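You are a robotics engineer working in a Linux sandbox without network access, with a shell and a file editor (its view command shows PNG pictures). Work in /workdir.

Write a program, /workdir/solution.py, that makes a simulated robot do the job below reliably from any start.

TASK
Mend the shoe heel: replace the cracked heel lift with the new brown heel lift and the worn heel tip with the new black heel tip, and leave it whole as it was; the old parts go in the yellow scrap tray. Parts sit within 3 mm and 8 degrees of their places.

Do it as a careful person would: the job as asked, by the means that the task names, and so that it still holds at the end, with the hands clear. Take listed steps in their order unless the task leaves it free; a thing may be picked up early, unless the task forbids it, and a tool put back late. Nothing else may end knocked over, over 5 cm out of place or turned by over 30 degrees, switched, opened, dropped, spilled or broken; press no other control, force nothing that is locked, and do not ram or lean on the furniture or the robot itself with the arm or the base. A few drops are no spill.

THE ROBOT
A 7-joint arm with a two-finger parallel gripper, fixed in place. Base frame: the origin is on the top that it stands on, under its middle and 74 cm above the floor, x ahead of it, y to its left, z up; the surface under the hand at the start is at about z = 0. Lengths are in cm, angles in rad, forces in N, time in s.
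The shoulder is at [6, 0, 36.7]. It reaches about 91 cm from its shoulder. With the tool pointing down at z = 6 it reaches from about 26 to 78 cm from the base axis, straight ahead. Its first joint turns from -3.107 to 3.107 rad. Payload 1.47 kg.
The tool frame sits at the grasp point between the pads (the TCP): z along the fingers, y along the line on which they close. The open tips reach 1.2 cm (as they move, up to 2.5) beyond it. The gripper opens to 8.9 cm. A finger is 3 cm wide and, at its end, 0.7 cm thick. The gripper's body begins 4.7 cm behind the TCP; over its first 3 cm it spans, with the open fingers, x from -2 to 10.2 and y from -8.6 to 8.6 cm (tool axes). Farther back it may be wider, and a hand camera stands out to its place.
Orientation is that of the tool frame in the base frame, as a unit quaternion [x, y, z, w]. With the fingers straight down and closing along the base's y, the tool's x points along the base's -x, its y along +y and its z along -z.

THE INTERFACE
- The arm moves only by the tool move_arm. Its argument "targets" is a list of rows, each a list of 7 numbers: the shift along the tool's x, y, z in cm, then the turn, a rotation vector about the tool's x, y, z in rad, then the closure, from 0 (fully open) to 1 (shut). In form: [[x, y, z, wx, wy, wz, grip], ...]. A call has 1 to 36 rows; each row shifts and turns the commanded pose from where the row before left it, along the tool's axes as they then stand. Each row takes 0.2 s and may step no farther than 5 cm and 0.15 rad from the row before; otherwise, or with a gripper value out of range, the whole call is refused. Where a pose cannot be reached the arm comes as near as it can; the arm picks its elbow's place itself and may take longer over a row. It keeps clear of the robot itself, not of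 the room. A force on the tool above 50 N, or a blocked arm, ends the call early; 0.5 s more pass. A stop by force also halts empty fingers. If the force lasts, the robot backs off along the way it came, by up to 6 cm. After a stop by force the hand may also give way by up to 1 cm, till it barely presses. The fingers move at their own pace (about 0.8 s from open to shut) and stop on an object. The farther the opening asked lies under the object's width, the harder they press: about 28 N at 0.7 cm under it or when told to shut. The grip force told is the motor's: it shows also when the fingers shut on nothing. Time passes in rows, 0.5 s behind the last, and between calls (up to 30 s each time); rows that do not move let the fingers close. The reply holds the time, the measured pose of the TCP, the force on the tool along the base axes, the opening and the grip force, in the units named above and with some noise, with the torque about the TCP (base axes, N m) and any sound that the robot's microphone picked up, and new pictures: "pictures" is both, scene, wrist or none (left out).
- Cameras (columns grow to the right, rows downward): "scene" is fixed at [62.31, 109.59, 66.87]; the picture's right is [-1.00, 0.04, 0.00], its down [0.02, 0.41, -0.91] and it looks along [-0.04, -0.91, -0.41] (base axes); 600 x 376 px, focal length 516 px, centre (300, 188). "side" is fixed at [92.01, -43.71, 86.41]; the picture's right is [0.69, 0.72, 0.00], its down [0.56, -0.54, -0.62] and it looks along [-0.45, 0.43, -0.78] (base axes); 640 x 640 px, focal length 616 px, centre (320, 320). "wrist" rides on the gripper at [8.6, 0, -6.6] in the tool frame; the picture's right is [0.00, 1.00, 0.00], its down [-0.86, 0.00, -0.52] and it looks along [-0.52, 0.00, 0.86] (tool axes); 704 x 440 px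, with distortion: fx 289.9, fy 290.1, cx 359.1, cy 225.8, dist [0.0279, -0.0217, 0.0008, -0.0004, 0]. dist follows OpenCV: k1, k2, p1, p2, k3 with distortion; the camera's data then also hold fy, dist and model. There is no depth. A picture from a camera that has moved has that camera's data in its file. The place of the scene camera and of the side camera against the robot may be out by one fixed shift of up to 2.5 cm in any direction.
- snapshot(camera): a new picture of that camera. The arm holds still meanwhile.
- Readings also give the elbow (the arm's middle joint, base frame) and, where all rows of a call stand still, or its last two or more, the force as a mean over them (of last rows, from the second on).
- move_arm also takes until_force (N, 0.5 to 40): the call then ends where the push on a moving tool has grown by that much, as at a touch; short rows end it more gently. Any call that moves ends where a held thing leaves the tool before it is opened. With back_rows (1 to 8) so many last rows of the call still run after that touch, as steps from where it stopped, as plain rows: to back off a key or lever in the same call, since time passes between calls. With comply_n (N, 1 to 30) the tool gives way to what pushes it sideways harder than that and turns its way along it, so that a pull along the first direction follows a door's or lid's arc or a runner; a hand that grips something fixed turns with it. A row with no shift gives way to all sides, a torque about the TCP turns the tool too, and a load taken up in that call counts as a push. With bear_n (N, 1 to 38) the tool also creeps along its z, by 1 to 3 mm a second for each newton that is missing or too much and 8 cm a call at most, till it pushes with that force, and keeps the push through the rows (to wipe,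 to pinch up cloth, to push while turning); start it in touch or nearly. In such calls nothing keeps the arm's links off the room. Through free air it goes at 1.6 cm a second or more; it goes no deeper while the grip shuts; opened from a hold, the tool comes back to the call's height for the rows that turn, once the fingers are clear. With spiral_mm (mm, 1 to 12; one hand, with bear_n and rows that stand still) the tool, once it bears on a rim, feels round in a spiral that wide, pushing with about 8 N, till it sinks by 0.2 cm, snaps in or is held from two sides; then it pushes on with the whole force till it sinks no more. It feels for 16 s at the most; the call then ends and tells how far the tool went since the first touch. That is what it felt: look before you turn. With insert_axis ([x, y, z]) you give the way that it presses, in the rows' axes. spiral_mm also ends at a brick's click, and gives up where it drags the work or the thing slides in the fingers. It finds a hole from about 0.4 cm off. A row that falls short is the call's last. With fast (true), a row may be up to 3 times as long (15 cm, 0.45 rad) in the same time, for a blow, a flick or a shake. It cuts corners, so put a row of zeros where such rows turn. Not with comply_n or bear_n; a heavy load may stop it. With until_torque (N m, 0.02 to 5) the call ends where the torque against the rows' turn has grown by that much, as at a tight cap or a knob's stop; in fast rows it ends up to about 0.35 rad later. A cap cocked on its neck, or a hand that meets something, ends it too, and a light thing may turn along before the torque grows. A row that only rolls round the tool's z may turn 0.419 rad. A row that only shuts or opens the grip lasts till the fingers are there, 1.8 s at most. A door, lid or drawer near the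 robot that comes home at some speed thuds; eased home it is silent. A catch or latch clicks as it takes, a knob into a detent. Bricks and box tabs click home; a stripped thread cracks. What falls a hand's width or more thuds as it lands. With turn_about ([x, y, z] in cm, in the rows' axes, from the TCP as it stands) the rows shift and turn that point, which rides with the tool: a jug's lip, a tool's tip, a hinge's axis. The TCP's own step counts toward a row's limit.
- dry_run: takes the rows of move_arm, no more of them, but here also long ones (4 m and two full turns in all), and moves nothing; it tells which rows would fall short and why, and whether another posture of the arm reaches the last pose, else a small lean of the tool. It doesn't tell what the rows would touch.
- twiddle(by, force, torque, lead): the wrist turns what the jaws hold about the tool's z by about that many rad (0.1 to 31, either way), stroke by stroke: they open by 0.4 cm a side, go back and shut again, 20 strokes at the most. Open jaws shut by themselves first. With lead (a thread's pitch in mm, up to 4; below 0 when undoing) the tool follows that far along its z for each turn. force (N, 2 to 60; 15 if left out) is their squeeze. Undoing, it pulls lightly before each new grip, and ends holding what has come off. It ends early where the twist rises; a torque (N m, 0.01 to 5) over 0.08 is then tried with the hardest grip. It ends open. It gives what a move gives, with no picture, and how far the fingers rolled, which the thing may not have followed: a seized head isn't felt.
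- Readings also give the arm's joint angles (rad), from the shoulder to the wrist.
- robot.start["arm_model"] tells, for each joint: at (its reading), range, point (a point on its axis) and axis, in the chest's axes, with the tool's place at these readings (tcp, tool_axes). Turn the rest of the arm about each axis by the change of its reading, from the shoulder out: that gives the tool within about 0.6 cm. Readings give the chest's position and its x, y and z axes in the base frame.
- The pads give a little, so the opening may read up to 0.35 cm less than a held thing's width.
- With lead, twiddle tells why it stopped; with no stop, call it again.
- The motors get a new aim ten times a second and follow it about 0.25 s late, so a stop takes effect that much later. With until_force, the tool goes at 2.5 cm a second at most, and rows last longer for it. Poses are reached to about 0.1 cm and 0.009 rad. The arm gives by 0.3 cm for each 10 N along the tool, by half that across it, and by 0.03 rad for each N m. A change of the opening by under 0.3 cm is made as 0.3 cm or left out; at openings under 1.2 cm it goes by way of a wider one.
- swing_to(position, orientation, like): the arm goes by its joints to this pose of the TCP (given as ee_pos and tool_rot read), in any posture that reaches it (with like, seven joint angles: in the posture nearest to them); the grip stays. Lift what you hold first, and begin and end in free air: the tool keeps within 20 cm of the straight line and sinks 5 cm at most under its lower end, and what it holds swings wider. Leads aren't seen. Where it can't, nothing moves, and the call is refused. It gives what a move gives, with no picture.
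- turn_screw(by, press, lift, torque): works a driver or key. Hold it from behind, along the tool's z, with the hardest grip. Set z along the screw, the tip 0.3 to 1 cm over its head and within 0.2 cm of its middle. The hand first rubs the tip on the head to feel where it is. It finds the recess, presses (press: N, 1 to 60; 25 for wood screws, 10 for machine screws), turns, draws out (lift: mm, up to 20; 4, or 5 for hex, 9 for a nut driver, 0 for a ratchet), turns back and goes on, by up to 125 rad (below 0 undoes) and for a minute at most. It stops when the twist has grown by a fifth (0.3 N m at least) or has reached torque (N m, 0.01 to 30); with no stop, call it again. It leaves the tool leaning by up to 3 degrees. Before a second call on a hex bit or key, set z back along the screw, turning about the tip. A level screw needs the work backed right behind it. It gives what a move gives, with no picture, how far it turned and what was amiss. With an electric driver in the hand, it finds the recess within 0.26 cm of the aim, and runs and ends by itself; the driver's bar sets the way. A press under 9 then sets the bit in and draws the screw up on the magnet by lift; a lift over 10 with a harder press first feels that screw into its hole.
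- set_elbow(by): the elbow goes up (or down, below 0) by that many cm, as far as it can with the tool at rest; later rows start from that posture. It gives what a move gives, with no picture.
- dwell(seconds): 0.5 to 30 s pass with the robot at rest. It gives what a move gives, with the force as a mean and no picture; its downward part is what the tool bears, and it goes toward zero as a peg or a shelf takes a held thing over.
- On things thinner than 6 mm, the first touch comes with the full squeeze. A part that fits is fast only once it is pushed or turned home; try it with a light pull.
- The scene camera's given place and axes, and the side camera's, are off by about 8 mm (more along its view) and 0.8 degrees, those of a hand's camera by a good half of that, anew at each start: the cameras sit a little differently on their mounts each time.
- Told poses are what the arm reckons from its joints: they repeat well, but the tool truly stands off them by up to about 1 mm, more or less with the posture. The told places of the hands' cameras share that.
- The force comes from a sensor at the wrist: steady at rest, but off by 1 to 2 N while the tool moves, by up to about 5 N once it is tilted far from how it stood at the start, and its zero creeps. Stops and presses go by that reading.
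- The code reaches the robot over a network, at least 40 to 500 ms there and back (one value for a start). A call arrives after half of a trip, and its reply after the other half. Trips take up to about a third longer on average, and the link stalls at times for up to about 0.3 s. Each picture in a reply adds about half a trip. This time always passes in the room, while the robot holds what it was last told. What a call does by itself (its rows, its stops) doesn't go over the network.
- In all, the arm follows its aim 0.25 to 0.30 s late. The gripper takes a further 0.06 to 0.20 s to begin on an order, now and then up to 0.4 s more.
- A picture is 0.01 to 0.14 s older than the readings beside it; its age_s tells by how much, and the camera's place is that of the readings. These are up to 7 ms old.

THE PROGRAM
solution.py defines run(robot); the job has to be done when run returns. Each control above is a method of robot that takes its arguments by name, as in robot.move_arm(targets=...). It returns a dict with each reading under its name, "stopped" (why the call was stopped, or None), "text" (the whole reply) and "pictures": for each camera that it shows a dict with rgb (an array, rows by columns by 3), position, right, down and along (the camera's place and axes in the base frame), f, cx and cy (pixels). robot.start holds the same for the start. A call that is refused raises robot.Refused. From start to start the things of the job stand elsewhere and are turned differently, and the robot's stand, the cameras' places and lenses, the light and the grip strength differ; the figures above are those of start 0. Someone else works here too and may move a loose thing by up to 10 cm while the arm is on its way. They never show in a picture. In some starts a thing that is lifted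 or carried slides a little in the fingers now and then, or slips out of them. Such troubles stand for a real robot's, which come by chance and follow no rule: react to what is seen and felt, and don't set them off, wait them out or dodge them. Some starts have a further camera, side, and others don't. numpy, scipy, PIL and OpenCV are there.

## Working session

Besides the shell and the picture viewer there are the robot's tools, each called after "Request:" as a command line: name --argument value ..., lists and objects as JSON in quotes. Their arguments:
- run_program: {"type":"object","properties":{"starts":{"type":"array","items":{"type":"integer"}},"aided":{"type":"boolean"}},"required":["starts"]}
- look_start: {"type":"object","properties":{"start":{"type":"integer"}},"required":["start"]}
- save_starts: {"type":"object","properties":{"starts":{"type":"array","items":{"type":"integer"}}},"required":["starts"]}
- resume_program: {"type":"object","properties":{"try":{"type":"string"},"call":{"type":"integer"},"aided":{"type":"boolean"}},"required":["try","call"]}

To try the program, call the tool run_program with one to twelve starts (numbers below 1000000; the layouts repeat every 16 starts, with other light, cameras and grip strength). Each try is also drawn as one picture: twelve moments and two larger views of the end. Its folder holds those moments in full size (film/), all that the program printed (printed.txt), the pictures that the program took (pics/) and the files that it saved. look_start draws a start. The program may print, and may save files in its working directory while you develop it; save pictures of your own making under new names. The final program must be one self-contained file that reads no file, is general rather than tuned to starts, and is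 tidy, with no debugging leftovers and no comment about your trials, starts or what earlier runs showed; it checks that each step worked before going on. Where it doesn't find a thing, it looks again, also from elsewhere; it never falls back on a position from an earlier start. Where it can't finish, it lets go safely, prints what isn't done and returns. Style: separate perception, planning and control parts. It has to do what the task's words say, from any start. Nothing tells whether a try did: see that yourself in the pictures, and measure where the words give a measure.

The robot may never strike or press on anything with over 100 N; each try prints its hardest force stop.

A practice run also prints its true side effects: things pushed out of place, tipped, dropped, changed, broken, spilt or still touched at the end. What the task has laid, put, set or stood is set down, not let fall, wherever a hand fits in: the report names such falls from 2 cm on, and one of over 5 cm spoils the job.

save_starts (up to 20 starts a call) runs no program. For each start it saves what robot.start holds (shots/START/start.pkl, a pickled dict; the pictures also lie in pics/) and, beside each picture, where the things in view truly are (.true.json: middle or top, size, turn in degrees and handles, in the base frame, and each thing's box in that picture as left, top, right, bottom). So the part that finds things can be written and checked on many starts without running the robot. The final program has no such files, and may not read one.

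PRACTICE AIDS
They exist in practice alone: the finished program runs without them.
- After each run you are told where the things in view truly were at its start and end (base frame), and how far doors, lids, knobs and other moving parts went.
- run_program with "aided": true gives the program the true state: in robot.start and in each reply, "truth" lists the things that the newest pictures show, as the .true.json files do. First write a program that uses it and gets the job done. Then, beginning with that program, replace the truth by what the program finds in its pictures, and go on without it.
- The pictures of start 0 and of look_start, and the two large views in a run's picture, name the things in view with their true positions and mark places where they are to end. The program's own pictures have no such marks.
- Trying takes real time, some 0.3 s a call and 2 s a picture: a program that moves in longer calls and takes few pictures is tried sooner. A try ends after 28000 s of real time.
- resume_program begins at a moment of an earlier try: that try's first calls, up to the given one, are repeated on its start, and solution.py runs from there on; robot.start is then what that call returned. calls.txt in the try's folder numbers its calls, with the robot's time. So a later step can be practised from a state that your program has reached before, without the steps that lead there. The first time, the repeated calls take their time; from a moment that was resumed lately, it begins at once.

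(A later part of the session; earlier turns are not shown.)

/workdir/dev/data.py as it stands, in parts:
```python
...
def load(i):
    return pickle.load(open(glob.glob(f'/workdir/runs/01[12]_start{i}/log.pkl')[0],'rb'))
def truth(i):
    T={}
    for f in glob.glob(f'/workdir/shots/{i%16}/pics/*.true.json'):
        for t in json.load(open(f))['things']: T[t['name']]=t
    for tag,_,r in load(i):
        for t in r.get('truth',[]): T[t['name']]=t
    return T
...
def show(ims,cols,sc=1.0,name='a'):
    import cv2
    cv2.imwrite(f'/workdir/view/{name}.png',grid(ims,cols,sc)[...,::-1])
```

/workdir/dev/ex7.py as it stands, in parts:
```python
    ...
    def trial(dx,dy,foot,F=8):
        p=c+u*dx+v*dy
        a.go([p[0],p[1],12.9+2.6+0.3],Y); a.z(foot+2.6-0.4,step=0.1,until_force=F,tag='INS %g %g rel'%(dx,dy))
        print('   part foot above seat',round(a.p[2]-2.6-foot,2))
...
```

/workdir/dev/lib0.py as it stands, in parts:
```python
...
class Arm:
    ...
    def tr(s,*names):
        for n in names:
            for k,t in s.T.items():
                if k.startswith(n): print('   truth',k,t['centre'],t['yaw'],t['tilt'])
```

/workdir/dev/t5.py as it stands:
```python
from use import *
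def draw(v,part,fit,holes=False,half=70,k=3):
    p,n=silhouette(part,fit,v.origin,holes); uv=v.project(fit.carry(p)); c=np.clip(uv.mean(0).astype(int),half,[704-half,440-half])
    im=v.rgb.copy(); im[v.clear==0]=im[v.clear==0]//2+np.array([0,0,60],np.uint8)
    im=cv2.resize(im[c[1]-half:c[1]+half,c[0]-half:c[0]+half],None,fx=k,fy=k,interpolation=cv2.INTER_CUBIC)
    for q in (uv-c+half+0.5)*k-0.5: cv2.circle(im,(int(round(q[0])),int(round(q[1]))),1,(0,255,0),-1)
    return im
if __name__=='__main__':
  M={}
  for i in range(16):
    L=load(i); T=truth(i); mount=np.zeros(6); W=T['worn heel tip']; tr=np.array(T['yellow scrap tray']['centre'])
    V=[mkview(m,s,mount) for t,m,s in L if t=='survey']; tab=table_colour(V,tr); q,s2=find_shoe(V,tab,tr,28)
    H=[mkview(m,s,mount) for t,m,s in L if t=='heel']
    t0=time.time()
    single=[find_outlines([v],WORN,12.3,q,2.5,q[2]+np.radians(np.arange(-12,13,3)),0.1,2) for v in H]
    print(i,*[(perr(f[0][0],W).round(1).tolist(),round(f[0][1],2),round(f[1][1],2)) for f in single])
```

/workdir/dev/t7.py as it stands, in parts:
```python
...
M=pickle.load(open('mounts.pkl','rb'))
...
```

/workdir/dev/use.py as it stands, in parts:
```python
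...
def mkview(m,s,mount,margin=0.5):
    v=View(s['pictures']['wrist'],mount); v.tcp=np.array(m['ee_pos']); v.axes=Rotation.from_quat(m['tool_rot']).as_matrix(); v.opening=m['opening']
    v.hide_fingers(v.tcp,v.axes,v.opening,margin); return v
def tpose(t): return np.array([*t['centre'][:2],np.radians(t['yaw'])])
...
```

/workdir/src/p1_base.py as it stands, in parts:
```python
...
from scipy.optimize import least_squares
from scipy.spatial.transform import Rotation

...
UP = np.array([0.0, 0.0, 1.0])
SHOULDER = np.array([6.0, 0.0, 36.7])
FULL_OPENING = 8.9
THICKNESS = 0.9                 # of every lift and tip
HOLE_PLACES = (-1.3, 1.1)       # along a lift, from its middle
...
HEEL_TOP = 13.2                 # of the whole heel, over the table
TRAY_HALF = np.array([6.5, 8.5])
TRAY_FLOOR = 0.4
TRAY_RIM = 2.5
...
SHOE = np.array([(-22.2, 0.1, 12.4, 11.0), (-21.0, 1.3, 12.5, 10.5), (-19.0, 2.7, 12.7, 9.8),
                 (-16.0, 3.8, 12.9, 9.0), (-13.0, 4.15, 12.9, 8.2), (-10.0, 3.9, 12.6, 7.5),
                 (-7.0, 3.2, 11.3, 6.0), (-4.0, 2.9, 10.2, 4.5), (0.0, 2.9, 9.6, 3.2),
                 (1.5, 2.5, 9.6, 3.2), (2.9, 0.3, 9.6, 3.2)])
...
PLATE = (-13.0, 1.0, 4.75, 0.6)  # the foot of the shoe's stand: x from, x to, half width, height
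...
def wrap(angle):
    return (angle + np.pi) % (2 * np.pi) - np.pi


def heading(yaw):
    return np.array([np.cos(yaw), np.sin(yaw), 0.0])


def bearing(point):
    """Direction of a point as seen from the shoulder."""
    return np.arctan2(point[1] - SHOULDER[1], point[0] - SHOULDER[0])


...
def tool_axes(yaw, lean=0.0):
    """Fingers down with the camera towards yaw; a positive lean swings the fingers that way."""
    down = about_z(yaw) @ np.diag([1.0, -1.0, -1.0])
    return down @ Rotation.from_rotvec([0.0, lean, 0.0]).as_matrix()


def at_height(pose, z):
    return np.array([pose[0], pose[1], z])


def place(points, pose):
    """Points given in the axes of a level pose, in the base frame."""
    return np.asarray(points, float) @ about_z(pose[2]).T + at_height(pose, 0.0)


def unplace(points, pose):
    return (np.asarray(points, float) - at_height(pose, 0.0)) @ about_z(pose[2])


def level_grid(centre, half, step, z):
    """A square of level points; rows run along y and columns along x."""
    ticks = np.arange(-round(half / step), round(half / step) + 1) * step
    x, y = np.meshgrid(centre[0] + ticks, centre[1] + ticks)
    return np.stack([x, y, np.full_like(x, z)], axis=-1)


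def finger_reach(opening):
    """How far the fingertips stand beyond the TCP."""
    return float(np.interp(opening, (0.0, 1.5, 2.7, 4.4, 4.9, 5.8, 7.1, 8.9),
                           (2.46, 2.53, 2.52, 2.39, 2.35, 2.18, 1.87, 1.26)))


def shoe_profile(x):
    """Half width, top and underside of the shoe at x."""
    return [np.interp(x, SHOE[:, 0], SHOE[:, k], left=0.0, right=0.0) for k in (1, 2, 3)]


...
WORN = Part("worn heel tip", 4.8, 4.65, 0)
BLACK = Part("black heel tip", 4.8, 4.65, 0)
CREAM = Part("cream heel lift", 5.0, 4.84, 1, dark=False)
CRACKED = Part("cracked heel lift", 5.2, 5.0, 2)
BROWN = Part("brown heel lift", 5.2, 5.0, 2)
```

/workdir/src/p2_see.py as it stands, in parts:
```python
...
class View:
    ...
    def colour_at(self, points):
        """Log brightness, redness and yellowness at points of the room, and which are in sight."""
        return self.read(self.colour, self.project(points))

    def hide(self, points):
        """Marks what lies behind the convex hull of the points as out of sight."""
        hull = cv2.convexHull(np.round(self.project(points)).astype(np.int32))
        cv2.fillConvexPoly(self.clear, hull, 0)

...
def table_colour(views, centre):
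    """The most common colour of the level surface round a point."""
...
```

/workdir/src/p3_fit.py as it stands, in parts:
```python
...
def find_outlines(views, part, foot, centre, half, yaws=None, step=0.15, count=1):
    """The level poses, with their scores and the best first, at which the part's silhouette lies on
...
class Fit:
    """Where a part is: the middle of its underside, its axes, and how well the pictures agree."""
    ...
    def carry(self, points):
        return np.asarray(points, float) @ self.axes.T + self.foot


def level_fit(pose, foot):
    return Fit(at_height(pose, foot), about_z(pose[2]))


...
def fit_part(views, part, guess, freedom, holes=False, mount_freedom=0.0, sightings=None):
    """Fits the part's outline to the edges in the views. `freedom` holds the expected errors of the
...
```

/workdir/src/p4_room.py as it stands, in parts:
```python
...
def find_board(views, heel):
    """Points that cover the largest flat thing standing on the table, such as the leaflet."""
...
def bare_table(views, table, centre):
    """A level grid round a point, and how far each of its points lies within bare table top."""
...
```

View /workdir/view/a.png

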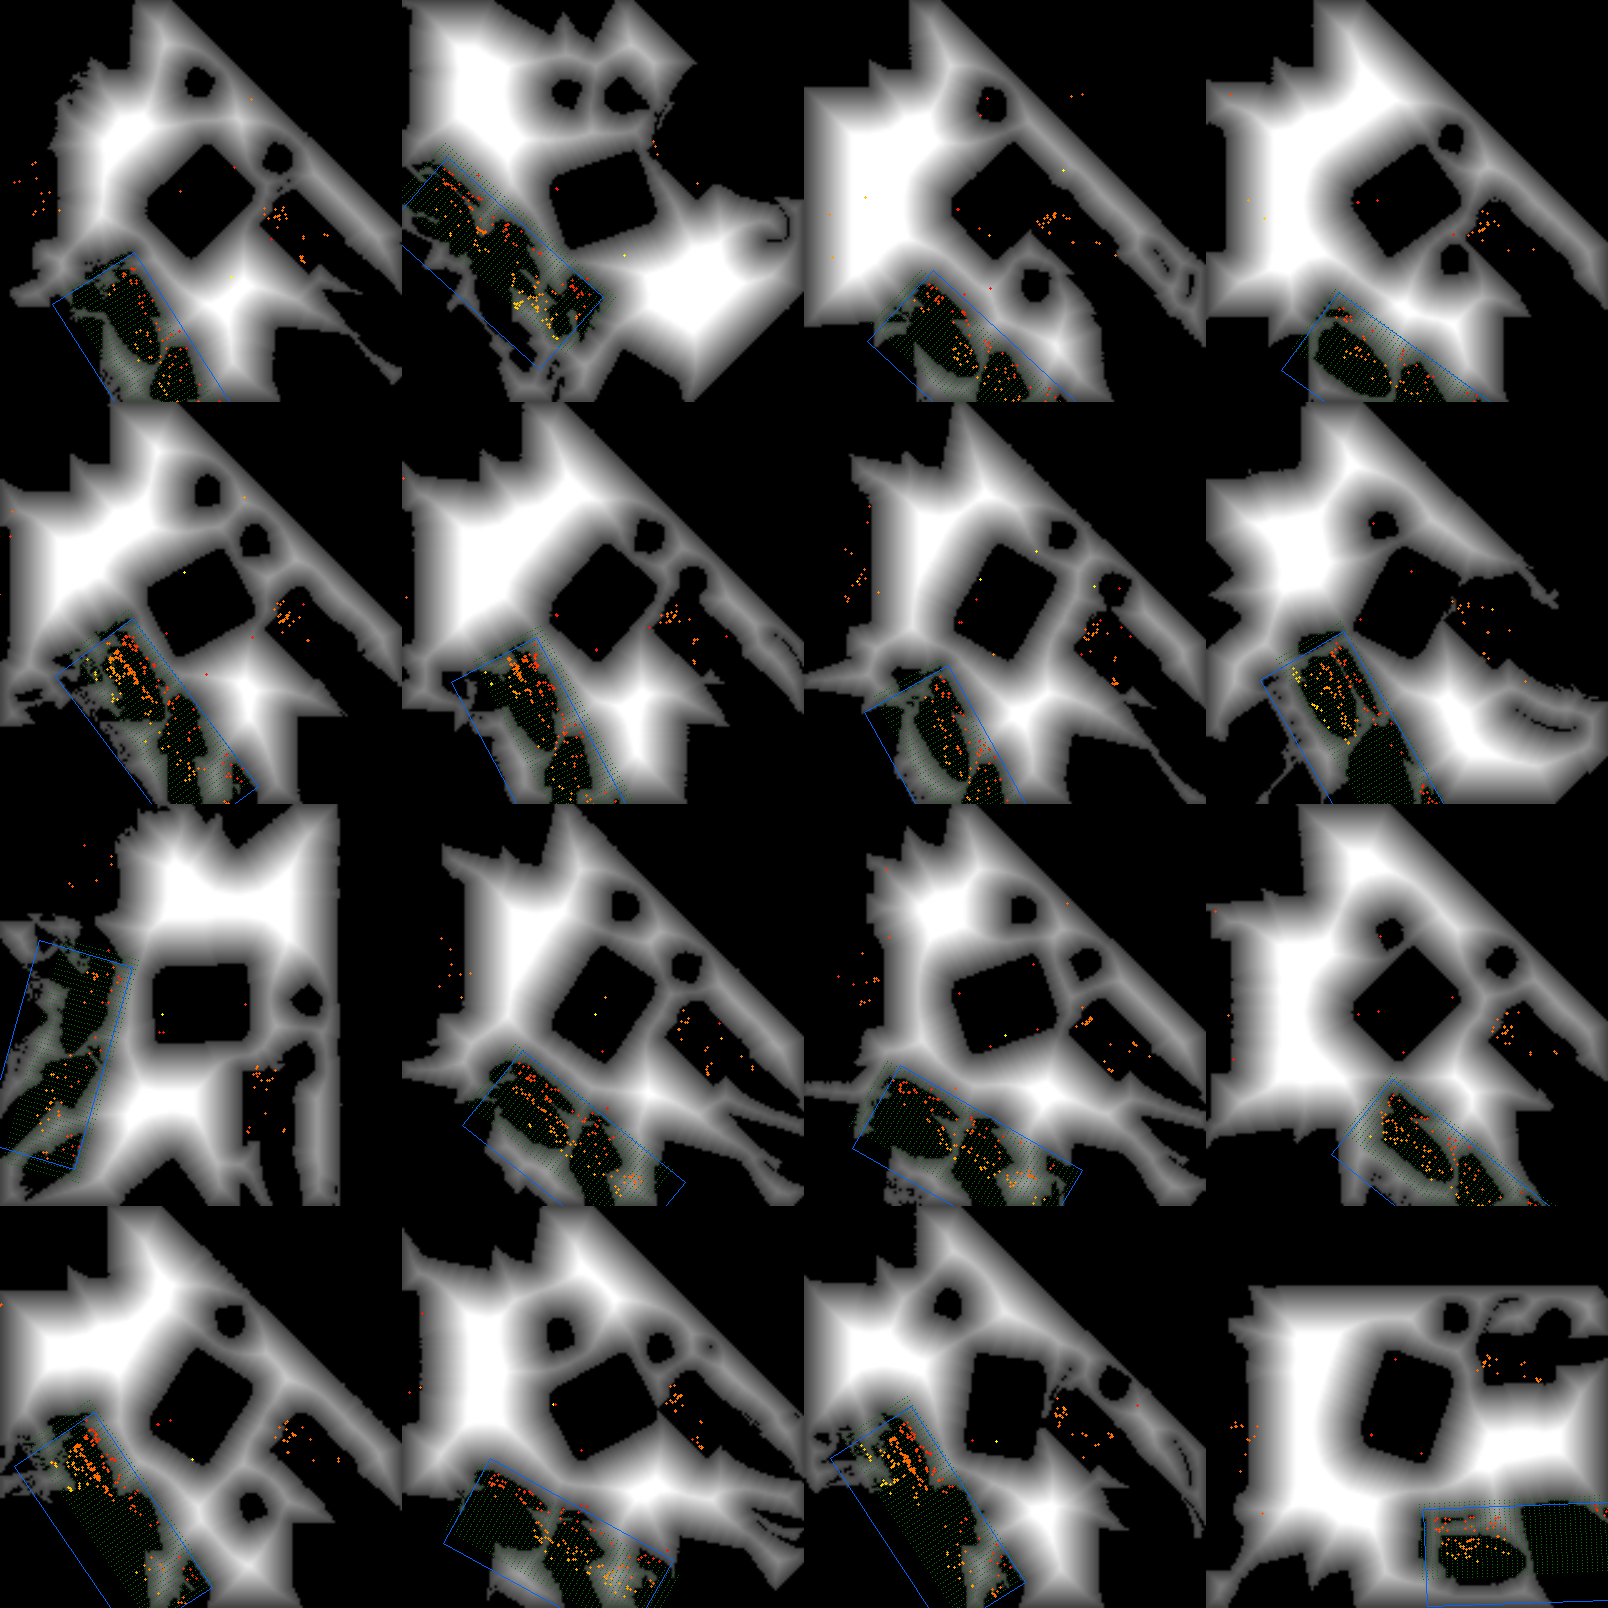

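```bash
cd /workdir/src; cat >> p3_fit.py <<'E'

def appearance(view, fit, table):
    """A part's top against the table: brightness, redness, yellowness, how much lighter the place of
    wear is, and how strongly the places of the holes stand out. None if it is not in sight."""
    face = level_grid((0.0, 0.0), 2.0, 0.1, THICKNESS).reshape(-1, 3)
    face = face[np.hypot(np.maximum(face[:, 0], 0.0), face[:, 1]) < 1.9]
    colour, seen = view.colour_at(fit.carry(face))
    if seen.mean() < 0.8:
        return None
    light = colour[:, 0]
    wear = np.median(light[np.hypot(face[:, 0] - 1.0, face[:, 1]) < 0.9]) - np.median(light[face[:, 0] < -0.6])
    holes = []
    for x in HOLE_PLACES:
        radius = np.hypot(face[:, 0] - x, face[:, 1])
        rim = np.median(light[(radius > 0.45) & (radius < 0.7)])
        holes.append(np.percentile(np.abs(light[radius < 0.3] - rim), 80))
    return np.array([*(np.median(colour[seen], axis=0) - table), wear, np.mean(holes)])


def identify(views, fit, table):
    """Which part shows at a fitted place, or None."""
    looks = [look for look in (appearance(view, fit, table) for view in views) if look is not None]
    if not looks:
        return None
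    light, red, yellow, wear, holes = np.median(looks, axis=0)
    if red > 0.15 and yellow < red + 0.02 and light < -0.25:
        return BROWN
    if abs(red) > 0.12 or abs(yellow) > 0.3:
        return None
    if wear > 0.3:
        return WORN
    if yellow > 0.02 and light > -0.55 and holes > 0.15:
        return CREAM
    if yellow < 0.02 and light < -0.2:
        return CRACKED if holes > 0.2 else BLACK
    return None


def find_parts(views, table, centre, half):
    """The loose parts that lie level on the table or in the tray near a point, as {part: fit}."""
    found = {}
    for pose, score in find_outlines(views, CREAM, 0.1, centre, half, step=0.2 if half > 15 else 0.15, count=7):
        if score < 0.35:
            break
        fit = fit_part(views, CREAM, level_fit(pose, 0.1), (0.4, 0.4, 0.15, 0, 0, 0.2))
        part = identify(views, fit, table)
        if part is not None and part not in found:
            fit = fit_part(views, part, level_fit(fit.pose, 0.1), (0.3, 0.3, 0.15, 0, 0, 0.1), part.has_holes)
            if fit.support > 0.65:
                found[part] = fit
    return found


def find_heel_tip(view, rough):
    """The worn tip in one view from a camera whose place is not yet corrected, or None."""
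    yaws = rough[2] + np.radians(np.arange(-15, 16, 3))
    trials = [(find_outlines([view], WORN, foot, rough, 3.0, yaws, step=0.1)[0], foot)
              for foot in HEEL_TOP - THICKNESS + np.linspace(-1.2, 1.2, 7)]
    (pose, score), foot = max(trials, key=lambda trial: trial[0][1])
    fit = fit_part([view], WORN, level_fit(pose, foot), (0.3, 0.3, 0.5, 0, 0, 0.05))
    return fit if score > 0.55 and fit.support > 0.65 else None


def calibrate(views, sightings, top):
    """Corrects the hand camera's place from views of the worn tip, and gives the tip's fit."""
    return fit_part(views, WORN, level_fit(sightings[0].pose, top - THICKNESS), (1, 1, 0.03, 0, 0, 0.1),
                    mount_freedom=(0.3, 0.3, 0.4, 0.006, 0.006, 0.006), sightings=sightings)


def find_near(view, part, expected, half, depth, holes):
    """The part in one view, within `half` cm of where it is expected; `depth` is the height's play."""
    yaws = expected.pose[2] + np.radians(np.arange(-18, 19, 3))
    pose, _ = find_outlines([view], part, expected.foot[2], expected.foot, half, yaws, step=0.08)[0]
    return fit_part([view], part, level_fit(pose, expected.foot[2]), (0.3, 0.3, depth, 0, 0, 0.1), holes)


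def hide_shoe(view, heel):
    for start, end in zip(SHOE[:-1], SHOE[1:]):
        view.hide(place([(x, side * (half + 0.2), z) for x, half, *heights in (start, end)
                         for side in (1, -1) for z in heights], heel))
    view.hide(place(np.r_[BROWN.outline + 9 * UP, BROWN.outline + HEEL_TOP * UP], heel))

E
cat > p5_plan.py <<'E'

# ==================================================================================================
# Planning
# ==================================================================================================

TRAVEL_HEIGHT = 19.0            # of the TCP: a held part clears the shoe
SURVEY_HEIGHT = 36.0
TIP_GAP = 0.15                  # between the fingertips and what the gripped part lies on
GRIP_SHIFT = 0.7                # the pads sit this far towards the flat end, on the straight sides


@dataclass
class Hand:
    """A pose of the tool, and the opening that goes with it."""
    tcp: np.ndarray
    yaw: float
    lean: float = 0.0
    opening: float = FULL_OPENING

    @property
    def axes(self):
        return tool_axes(self.yaw, self.lean)

    def backed(self, rise):
        """Drawn back along the fingers until it stands `rise` higher."""
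        return Hand(self.tcp - self.axes[:, 2] * rise / np.cos(self.lean), self.yaw, self.lean, self.opening)

    def raised_to(self, z):
        return self.backed(z - self.tcp[2])

    def tip_height(self, opening):
        """Height of the fingertips' lowest corner."""
        return self.tcp[2] - finger_reach(opening) * np.cos(self.lean) - 1.5 * abs(np.sin(self.lean))


@dataclass
class Grip:
    """A held part: its fit in the tool's axes, and whether it is held the way it goes on the heel."""
    part: Part
    foot: np.ndarray
    axes: np.ndarray
    square: bool

    @classmethod
    def of(cls, part, fit, tcp, axes, square):
        return cls(part, (fit.foot - tcp) @ axes, axes.T @ fit.axes, square)

    def fit(self, tcp, axes):
        return Fit(tcp + axes @ self.foot, axes @ self.axes)

    def hand_for(self, pose, foot, lean, opening):
        """The tool pose that brings the part to a level pose with its underside at `foot`."""
        yaw = pose[2] - self.fit(np.zeros(3), tool_axes(0.0, lean)).pose[2]
        return Hand(at_height(pose, foot) - tool_axes(yaw, lean) @ self.foot, yaw, lean, opening)


def shoe_points(heel):
    points = []
    for x in np.arange(SHOE[0, 0], SHOE[-1, 0], 0.5):
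        half, top, under = shoe_profile(x)
        points += [(x, y, top) for y in np.linspace(-half, half, 9)]
        points += [(x, y, z) for y in (-half, half) for z in np.arange(under, top, 0.8)]
    points += [(x, y, z) for x, y, _ in BROWN.outline for z in np.linspace(10.0, HEEL_TOP, 5)]
    start, end, half, height = PLATE
    points += list(product(np.linspace(start, end, 29), np.linspace(-half, half, 20), [height]))
    points += [((start + end) / 2, 0.0, z) + 2.6 * heading(a) for a in np.arange(0, 6.2, 0.3) for z in range(1, 6)]
    return place(points, heel)


def tray_points(tray):
    x, y = TRAY_HALF
    rim = [(u, side * y) for u in np.linspace(-x, x, 27) for side in (1, -1)]
    rim += [(side * x, v) for v in np.linspace(-y, y, 35) for side in (1, -1)]
    return place([(u, v, z) for u, v in rim for z in (1.0, TRAY_RIM)], tray)


def part_points(part, fit):
    return fit.carry(np.r_[part.outline, 0.5 * part.outline[::3]] + THICKNESS * UP)


def clearance(hand, obstacles):
    """Least gap between the obstacles (rows of x, y, z and margin) and the space that the gripper
    sweeps as it comes along its fingers to the pose."""
    inner, reach = hand.opening / 2, finger_reach(hand.opening - 1.2)
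    # Boxes in the tool's axes, open to the back: x from, x to, |y| from, |y| to, front.
    boxes = np.array([(-1.5, 1.5, inner - 0.6, inner + 0.75, reach),
                      (-1.5, 1.5, inner - 0.6, inner + 1.35, reach - 1.0),
                      (-1.5, 1.5, -1.0, inner + 1.8, -1.5),
                      (-1.2, 1.2, -1.0, inner + 3.2, -3.0),
                      (-1.2, 1.2, -1.0, min(inner + 4.7, 8.7), -4.3),
                      (-2.4, 2.4, -1.0, 5.1, -4.6),
                      (-3.2, 3.2, -1.0, 5.1, -7.5),
                      (-3.8, 3.8, -1.0, 5.1, -11.5),
                      (-5.7, 0.0, -1.6, 1.6, -7.9),
                      (7.2, 11.2, -1.4, 1.4, -6.3),
                      (0.0, 7.2, -1.4, 1.4, -8.5),
                      (-5.5, 5.5, -5.5, 5.5, -15.0),
                      (-12.0, 12.0, -12.0, 12.0, -20.0)], np.float32)[:, :, None]
    near = obstacles[np.hypot(*(obstacles[:, :2] - hand.tcp[:2]).T) < 16 + obstacles[:, 2] / 2]
    x, y, z = ((near[:, :3] - hand.tcp) @ hand.axes).T.astype(np.float32)
    y = np.abs(y)
    gaps = np.stack([np.maximum(boxes[:, 0] - x, x - boxes[:, 1]), np.maximum(boxes[:, 2] - y, y - boxes[:, 3]),
                     z - boxes[:, 4]])
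    distance = np.sqrt((np.maximum(gaps, 0) ** 2).sum(axis=0)) + np.minimum(gaps.max(axis=0), 0)
    return float(np.min(distance - near[:, 3], initial=10.0))


def spare_reach(hand):
    """How much farther the arm could stretch at this pose."""
    fingers = hand.axes[:, 2]
    wrist = hand.tcp - 24.7 * fingers - SHOULDER
    outward = wrist - (wrist @ fingers) * fingers
    return 64.9 - np.linalg.norm(wrist - 7.6 * outward / np.linalg.norm(outward))


def reachable(hand):
    return (min(spare_reach(hand), spare_reach(hand.backed(4.0))) > 0.7 and np.hypot(*hand.tcp[:2]) > 28
            and abs(wrap(bearing(hand.tcp) - hand.yaw)) < 2.95)


def within_reach(hand):
    """The pose itself, or the nearest one towards the shoulder or away from it that the arm reaches."""
    outward = heading(bearing(hand.tcp))
    hand = Hand(hand.tcp + outward * max(30.0 - np.hypot(*hand.tcp[:2]), 0.0), hand.yaw, hand.lean, hand.opening)
    while spare_reach(hand) < 1.5:
        hand.tcp = hand.tcp - 0.5 * outward
    return hand


def square_grasp(part, fit):
    """Across the part's width with the camera at its flat end: the grip that suits the heel."""
    yaw = fit.pose[2] + np.pi
    height = TIP_GAP + finger_reach(part.width)
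    return Hand(fit.foot + GRIP_SHIFT * heading(yaw) + height * UP, yaw, 0.0, part.width + 1.2)


def other_grasps(part, fit):
    """Pinches from all round, upright and leaning, each with a cost for being less sure."""
    outline = fit.carry(part.outline)
    for turn, lean, slide in product(range(0, 360, 15), (0, 12, -12, 24, -24), (0.0, 0.5, -0.5)):
        yaw = fit.pose[2] + np.radians(turn)
        along, across = (outline - fit.foot) @ heading(yaw), (outline - fit.foot) @ heading(yaw + np.pi / 2)
        ends = np.array([along[across > across.max() - 0.08].mean(), along[across < across.min() + 0.08].mean()])
        skew = abs(ends[0] - ends[1])
        if skew / 2 + abs(slide) + abs(lean) / 40 > 1.35:
            continue
        width = np.ptp(across)
        pinch = (fit.foot + (ends.mean() + slide) * heading(yaw)
                 + (across.max() + across.min()) / 2 * heading(yaw + np.pi / 2))
        hand = Hand(pinch, yaw, np.radians(lean), width + 1.0)
        hand.tcp = pinch - hand.axes @ (-lean / 35, 0.0, finger_reach(width))
        hand.tcp[2] += fit.foot[2] + TIP_GAP - hand.tip_height(width)
        yield hand, 0.02 * abs(lean) + 0.2 * abs(slide) + 0.1 * skew + 0.25 * (turn % 90 != 0)


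def plan_grasp(part, fit, obstacles, want_square):
    """A grasp of a loose part and whether it is the square one; (None, False) if there is none."""
    square = square_grasp(part, fit)
    if reachable(square) and clearance(square, obstacles) > (0.25 if want_square else 0.8):
        return square, True
    rated = [(min(gap, 1.0) - cost, hand) for hand, cost in other_grasps(part, fit)
             if reachable(hand) and (gap := clearance(hand, obstacles)) > -0.1]
    return (max(rated, key=lambda entry: entry[0])[1] if rated else None), False


def plan_parking(grip, hand, bare, obstacles, heel):
    """The tool pose that lays the held part on bare table, where it can be gripped squarely again."""
    grid, depth = (array[::4, ::4] for array in bare)
    spots, depth = grid[depth > 4.0], depth[depth > 4.0]
    room = cKDTree(obstacles[:, :2]).query(spots[:, :2])[0]
    radius = np.hypot(*spots[:, :2].T)
    merit = (np.minimum(depth, 9.0) + np.minimum(room, 10.0) - 0.12 * np.hypot(*(spots[:, :2] - heel[:2]).T)
             - 100 * ((radius < 35) | (radius > 70) | (room < 4.0)))
    rated = []
    for k in np.argsort(-merit)[:25]:
        for yaw in bearing(spots[k]) + np.radians(np.arange(45, 316, 45)):
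            pose = np.array([*spots[k, :2], yaw])
            hands = grip.hand_for(pose, 0.0, hand.lean, hand.opening), square_grasp(grip.part, level_fit(pose, 0.0))
            if merit[k] > -50 and all(map(reachable, hands)):
                gap = min(clearance(h, obstacles) for h in hands)
                if gap > 0.5:
                    rated.append((merit[k] + min(gap, 4.0) - 0.3 * abs(wrap(hands[0].yaw - hand.yaw)), hands[0]))
    return max(rated, key=lambda entry: entry[0])[1] if rated else None


def plan_scrapping(grip, hand, tray, obstacles, contents):
    """The tool pose that lays the held part on the tray's floor, beside what lies there already."""
    rated = []
    for along, turn in product((-3.6, -1.8, 0.0, 1.8, 3.6), range(0, 360, 15)):
        spot = place([0.0, along, 0.0], tray)
        target = grip.hand_for([*spot[:2], tray[2] + np.radians(turn)], TRAY_FLOOR, hand.lean, hand.opening)
        if reachable(target):
            apart = min([np.hypot(*(spot - fit.foot)[:2]) - 6.0 for fit in contents], default=abs(along) - 3.0)
            gap = clearance(target, obstacles)
            if gap > -0.2:
                rated.append((min(gap, 1.2) + min(apart, 0.6) - 0.05 * abs(wrap(target.yaw - hand.yaw)), target))
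    return max(rated, key=lambda entry: entry[0])[1] if rated else None


def survey_poses(centre):
    """Two stereo pairs of views that look at a point of the table from opposite sides."""
    outward = bearing(centre)
    return [within_reach(Hand(at_height(centre, SURVEY_HEIGHT) + back * heading(yaw) + out * heading(outward), yaw))
            for yaw in (outward - np.pi / 2, outward + np.pi / 2) for back, out in ((10, -4), (2, 4))]


def viewing_pose(point, heel, height, turn=0.0):
    """Above a point of the table, with the camera on the side away from the shoe."""
    x = np.clip(unplace(at_height(point, 0.0), heel)[0], SHOE[0, 0] + 4, 0.0)
    away = at_height(point, 0.0) - place([x, 0.0, 0.0], heel)
    outward = bearing(point)
    yaw = outward + np.clip(wrap(np.arctan2(away[1], away[0]) + turn - outward), -2.7, 2.7)
    return within_reach(Hand(at_height(point, height) + heading(yaw), yaw))

E
sed -i 's/^from scipy.spatial.transform import Rotation/from scipy.spatial import cKDTree\nfrom scipy.spatial.transform import Rotation/' p1_base.py
cd ../dev; cat > t9.py <<'E'
from t7 import *
def margin(P,m): return np.c_[P,np.full(len(P),m)]
for i in range(16):
    L=load(i); T=truth(i); mount=M[i]; tr=np.array(T['yellow scrap tray']['centre']); heel=tpose(T['worn heel tip']); tray=tpose(T['yellow scrap tray'])
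    V=[mkview(m,s,mount,0.15) for t,m,s in L if t=='survey']; tab=table_colour(V,tr); B=find_board(V,heel)
    for v in V: hide_shoe(v,heel)
    bare=bare_table(V,tab,tr); F=find_parts(V,tab,(tr[:2]+heel[:2])/2,32)
    base=np.r_[margin(shoe_points(heel),0.2),margin(tray_points(tray),0.4),margin(B,1.5)]
    out=[]; t0=time.time()
    for p in (BROWN,BLACK):
        O=np.r_[base,*[margin(part_points(q,F[q]),0.2) for q in F if q is not p]]
        h,sq=plan_grasp(p,F[p],O,True)
        out.append(f"{p.name[:5]} sq{clearance(square_grasp(p,F[p]),O):.1f} "+('SQUARE' if sq else 'none' if h is None else f"turn {np.degrees(wrap(h.yaw-F[p].pose[2])):.0f} lean {np.degrees(h.lean):.0f} gap {clearance(h,O):.1f}"))
    O=np.r_[base,*[margin(part_points(q,F[q]),0.2) for q in F]]
    f=level_fit(heel,11.4); h=square_grasp(CREAM,f); g=Grip.of(CREAM,f,h.tcp,h.axes,True)
    p=plan_parking(g,h,bare,O,heel); s=plan_scrapping(g,h,tray,O,[]); fs=g.fit(s.tcp,s.axes)
    O2=np.r_[O,margin(part_points(CREAM,fs),0.2)]; s2=plan_scrapping(g,h,tray,O2,[fs])
    print(i,[q.name[:5] for q in F],*out,'| park',unplace(p.tcp,heel)[:2].round(0),round(clearance(p,O),1),'| scrap',*[(unplace(g.fit(x.tcp,x.axes).foot,tray)[1].round(1).item(),round(np.degrees(wrap(x.yaw-tray[2]))),round(clearance(x,o),1)) for x,o in ((s,O),(s2,O2))],round(time.time()-t0,1))
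E
python t9.py
```

```text
0 ['brown', 'black'] brown sq0.8 SQUARE black sq8.7 SQUARE | park [-5. 15.] 4.4 | scrap (-3.6, 120, 1.2) (3.6, -105, 1.3) 0.2
1 ['black', 'brown'] brown sq1.7 SQUARE black sq5.0 SQUARE | park [19. 21.] 4.5 | scrap (3.6, -120, 1.2) (-3.6, -105, 1.2) 0.2
2 ['black', 'brown'] brown sq-1.1 turn 0 lean 0 gap 1.6 black sq5.8 SQUARE | park [25.  7.] 5.9 | scrap (3.6, -105, 1.3) (-3.6, 150, 0.0) 0.2
3 ['black', 'brown'] brown sq-0.2 turn 90 lean 0 gap 0.9 black sq1.2 SQUARE | park [29. -2.] 5.9 | scrap (3.6, -120, 1.2) (-3.6, -105, 1.3) 0.2
4 ['black', 'brown'] brown sq1.3 SQUARE black sq6.1 SQUARE | park [-7. 16.] 4.0 | scrap (3.6, -120, 1.2) (-3.6, -105, 1.3) 0.2
5 ['brown', 'black'] brown sq1.7 SQUARE black sq-1.2 turn 90 lean -12 gap 1.2 | park [-8. 15.] 3.9 | scrap (-3.6, 120, 1.2) (3.6, 105, 1.3) 0.2
6 ['black', 'brown'] brown sq-1.0 turn -90 lean 0 gap 1.3 black sq3.3 SQUARE | park [-2. 15.] 4.2 | scrap (-3.6, 120, 1.2) (3.6, 105, 1.3) 0.2
7 ['black', 'brown'] brown sq-1.2 turn 135 lean -12 gap 1.1 black sq3.1 SQUARE | park [-10.  15.] 4.1 | scrap (3.6, 105, 1.3) (-3.6, 60, 1.2) 0.3
8 ['black', 'brown'] brown sq-1.4 turn 90 lean -12 gap 1.1 black sq5.3 SQUARE | park [-4. 15.] 4.2 | scrap (-3.6, 120, 1.2) (3.6, 105, 1.3) 0.2
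9 ['black', 'brown'] brown sq0.0 turn -90 lean 0 gap 2.1 black sq4.5 SQUARE | park [-7. 14.] 3.1 | scrap (-3.6, 120, 1.2) (3.6, 105, 1.3) 0.3
10 ['black', 'brown'] brown sq0.7 SQUARE black sq4.5 SQUARE | park [-4. 15.] 4.4 | scrap (3.6, -120, 1.2) (-3.6, -90, 1.7) 0.2
11 ['brown', 'black'] brown sq3.8 SQUARE black sq1.0 turn 0 lean 0 gap 1.0 | park [37. 14.] 5.2 | scrap (-3.6, 120, 1.2) (3.6, -105, 1.3) 0.2
12 ['black', 'brown'] brown sq4.5 SQUARE black sq4.5 SQUARE | park [33.  8.] 5.9 | scrap (-3.6, 120, 1.2) (3.6, 105, 1.3) 0.1
13 ['black', 'brown'] brown sq6.0 SQUARE black sq-1.0 turn 0 lean 0 gap 1.0 | park [-10.  16.] 4.7 | scrap (3.6, -120, 1.2) (-3.6, -75, 1.3) 0.2
14 ['brown', 'black'] brown sq2.3 turn -180 lean 12 gap 0.9 black sq7.4 SQUARE | park [-12.  16.] 4.3 | scrap (-3.6, 120, 1.2) (3.6, 105, 1.3) 0.2
15 ['black', 'brown'] brown sq-1.6 none black sq2.1 SQUARE | park [-1. 15.] 4.3 | scrap (3.6, -120, 1.2) (-3.6, -105, 1.3) 0.2
```

```bash
cd /workdir/dev; cat > t10.py <<'E'
from t7 import *
def margin(P,m): return np.c_[P,np.full(len(P),m)]
i=15;T=truth(i); heel=tpose(T['worn heel tip']); O=margin(shoe_points(heel),0.2); f=level_fit(tpose(T['brown heel lift']),0)
R=[(clearance(h,O),spare_reach(h),spare_reach(h.backed(4)),np.degrees(wrap(h.yaw-f.pose[2])),np.degrees(h.lean),c,np.degrees(wrap(bearing(h.tcp)-h.yaw))) for h,c in other_grasps(BROWN,f)]
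R=np.array(sorted(R,reverse=True)); print(R[:22])
L=load(15); show([r['pictures']['wrist']['rgb'] for t,_,r in L if t in('brown heel lift','black heel tip')],2,1,'a')
print([(m['ee_pos'],m['joint angles']) for t,m,r in L if t=='brown heel lift'])
E
python t10.py
```

```text
[[   0.95   -8.84  -10.13  -45.    -24.      0.85  -25.47]
 [   0.84   -2.68   -3.05    0.    -24.      0.58  -70.3 ]
 [   0.66   -6.8    -7.86  -30.    -24.      0.82  -40.7 ]
 [   0.57   -2.46   -2.81    0.    -24.      0.48  -70.69]
 [   0.5    -8.38   -9.67  -45.    -24.      0.75  -25.64]
 [   0.37   -2.24   -2.58    0.    -24.      0.58  -71.07]
 [   0.04   -7.92   -9.2   -45.    -24.      0.85  -25.82]
 [  -0.18    2.62    3.28   30.    -24.      0.82 -100.57]
 [  -0.43    5.19    6.39   45.    -24.      0.85 -115.04]
 [  -0.44   -3.81   -4.2   -45.    -12.      0.61  -25.51]
 [  -0.47   -0.33   -0.24    0.    -12.      0.34  -70.43]
 [  -0.51    2.51    3.12   30.    -12.      0.68 -100.28]
 [  -0.51   -9.4   -10.81  120.     24.      0.78  169.36]
 [  -0.51   -9.4   -10.81  -60.    -24.      0.78  -10.64]
 [  -0.53   -2.84   -3.11  -30.    -12.      0.68  -40.51]
 [  -0.57    5.04    6.25   45.    -24.      0.75 -115.41]
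 [  -0.67    2.46    3.07   30.    -12.      0.58 -100.68]
 [  -0.69   -3.35   -3.75  -45.    -12.      0.51  -25.69]
 [  -0.77   -2.45   -2.72  -30.    -12.      0.58  -40.78]
 [  -0.87    4.88    6.1    45.    -24.      0.85 -115.78]
 [  -0.92   -0.14   -0.03    0.    -12.      0.24  -70.82]
 [  -0.94    3.9     4.77   45.    -12.      0.61 -115.14]]
[([70.15, 23.71, 18.17], [0.281, 0.922, 0.129, 1.089, -0.115, 1.136, -0.131])]
```

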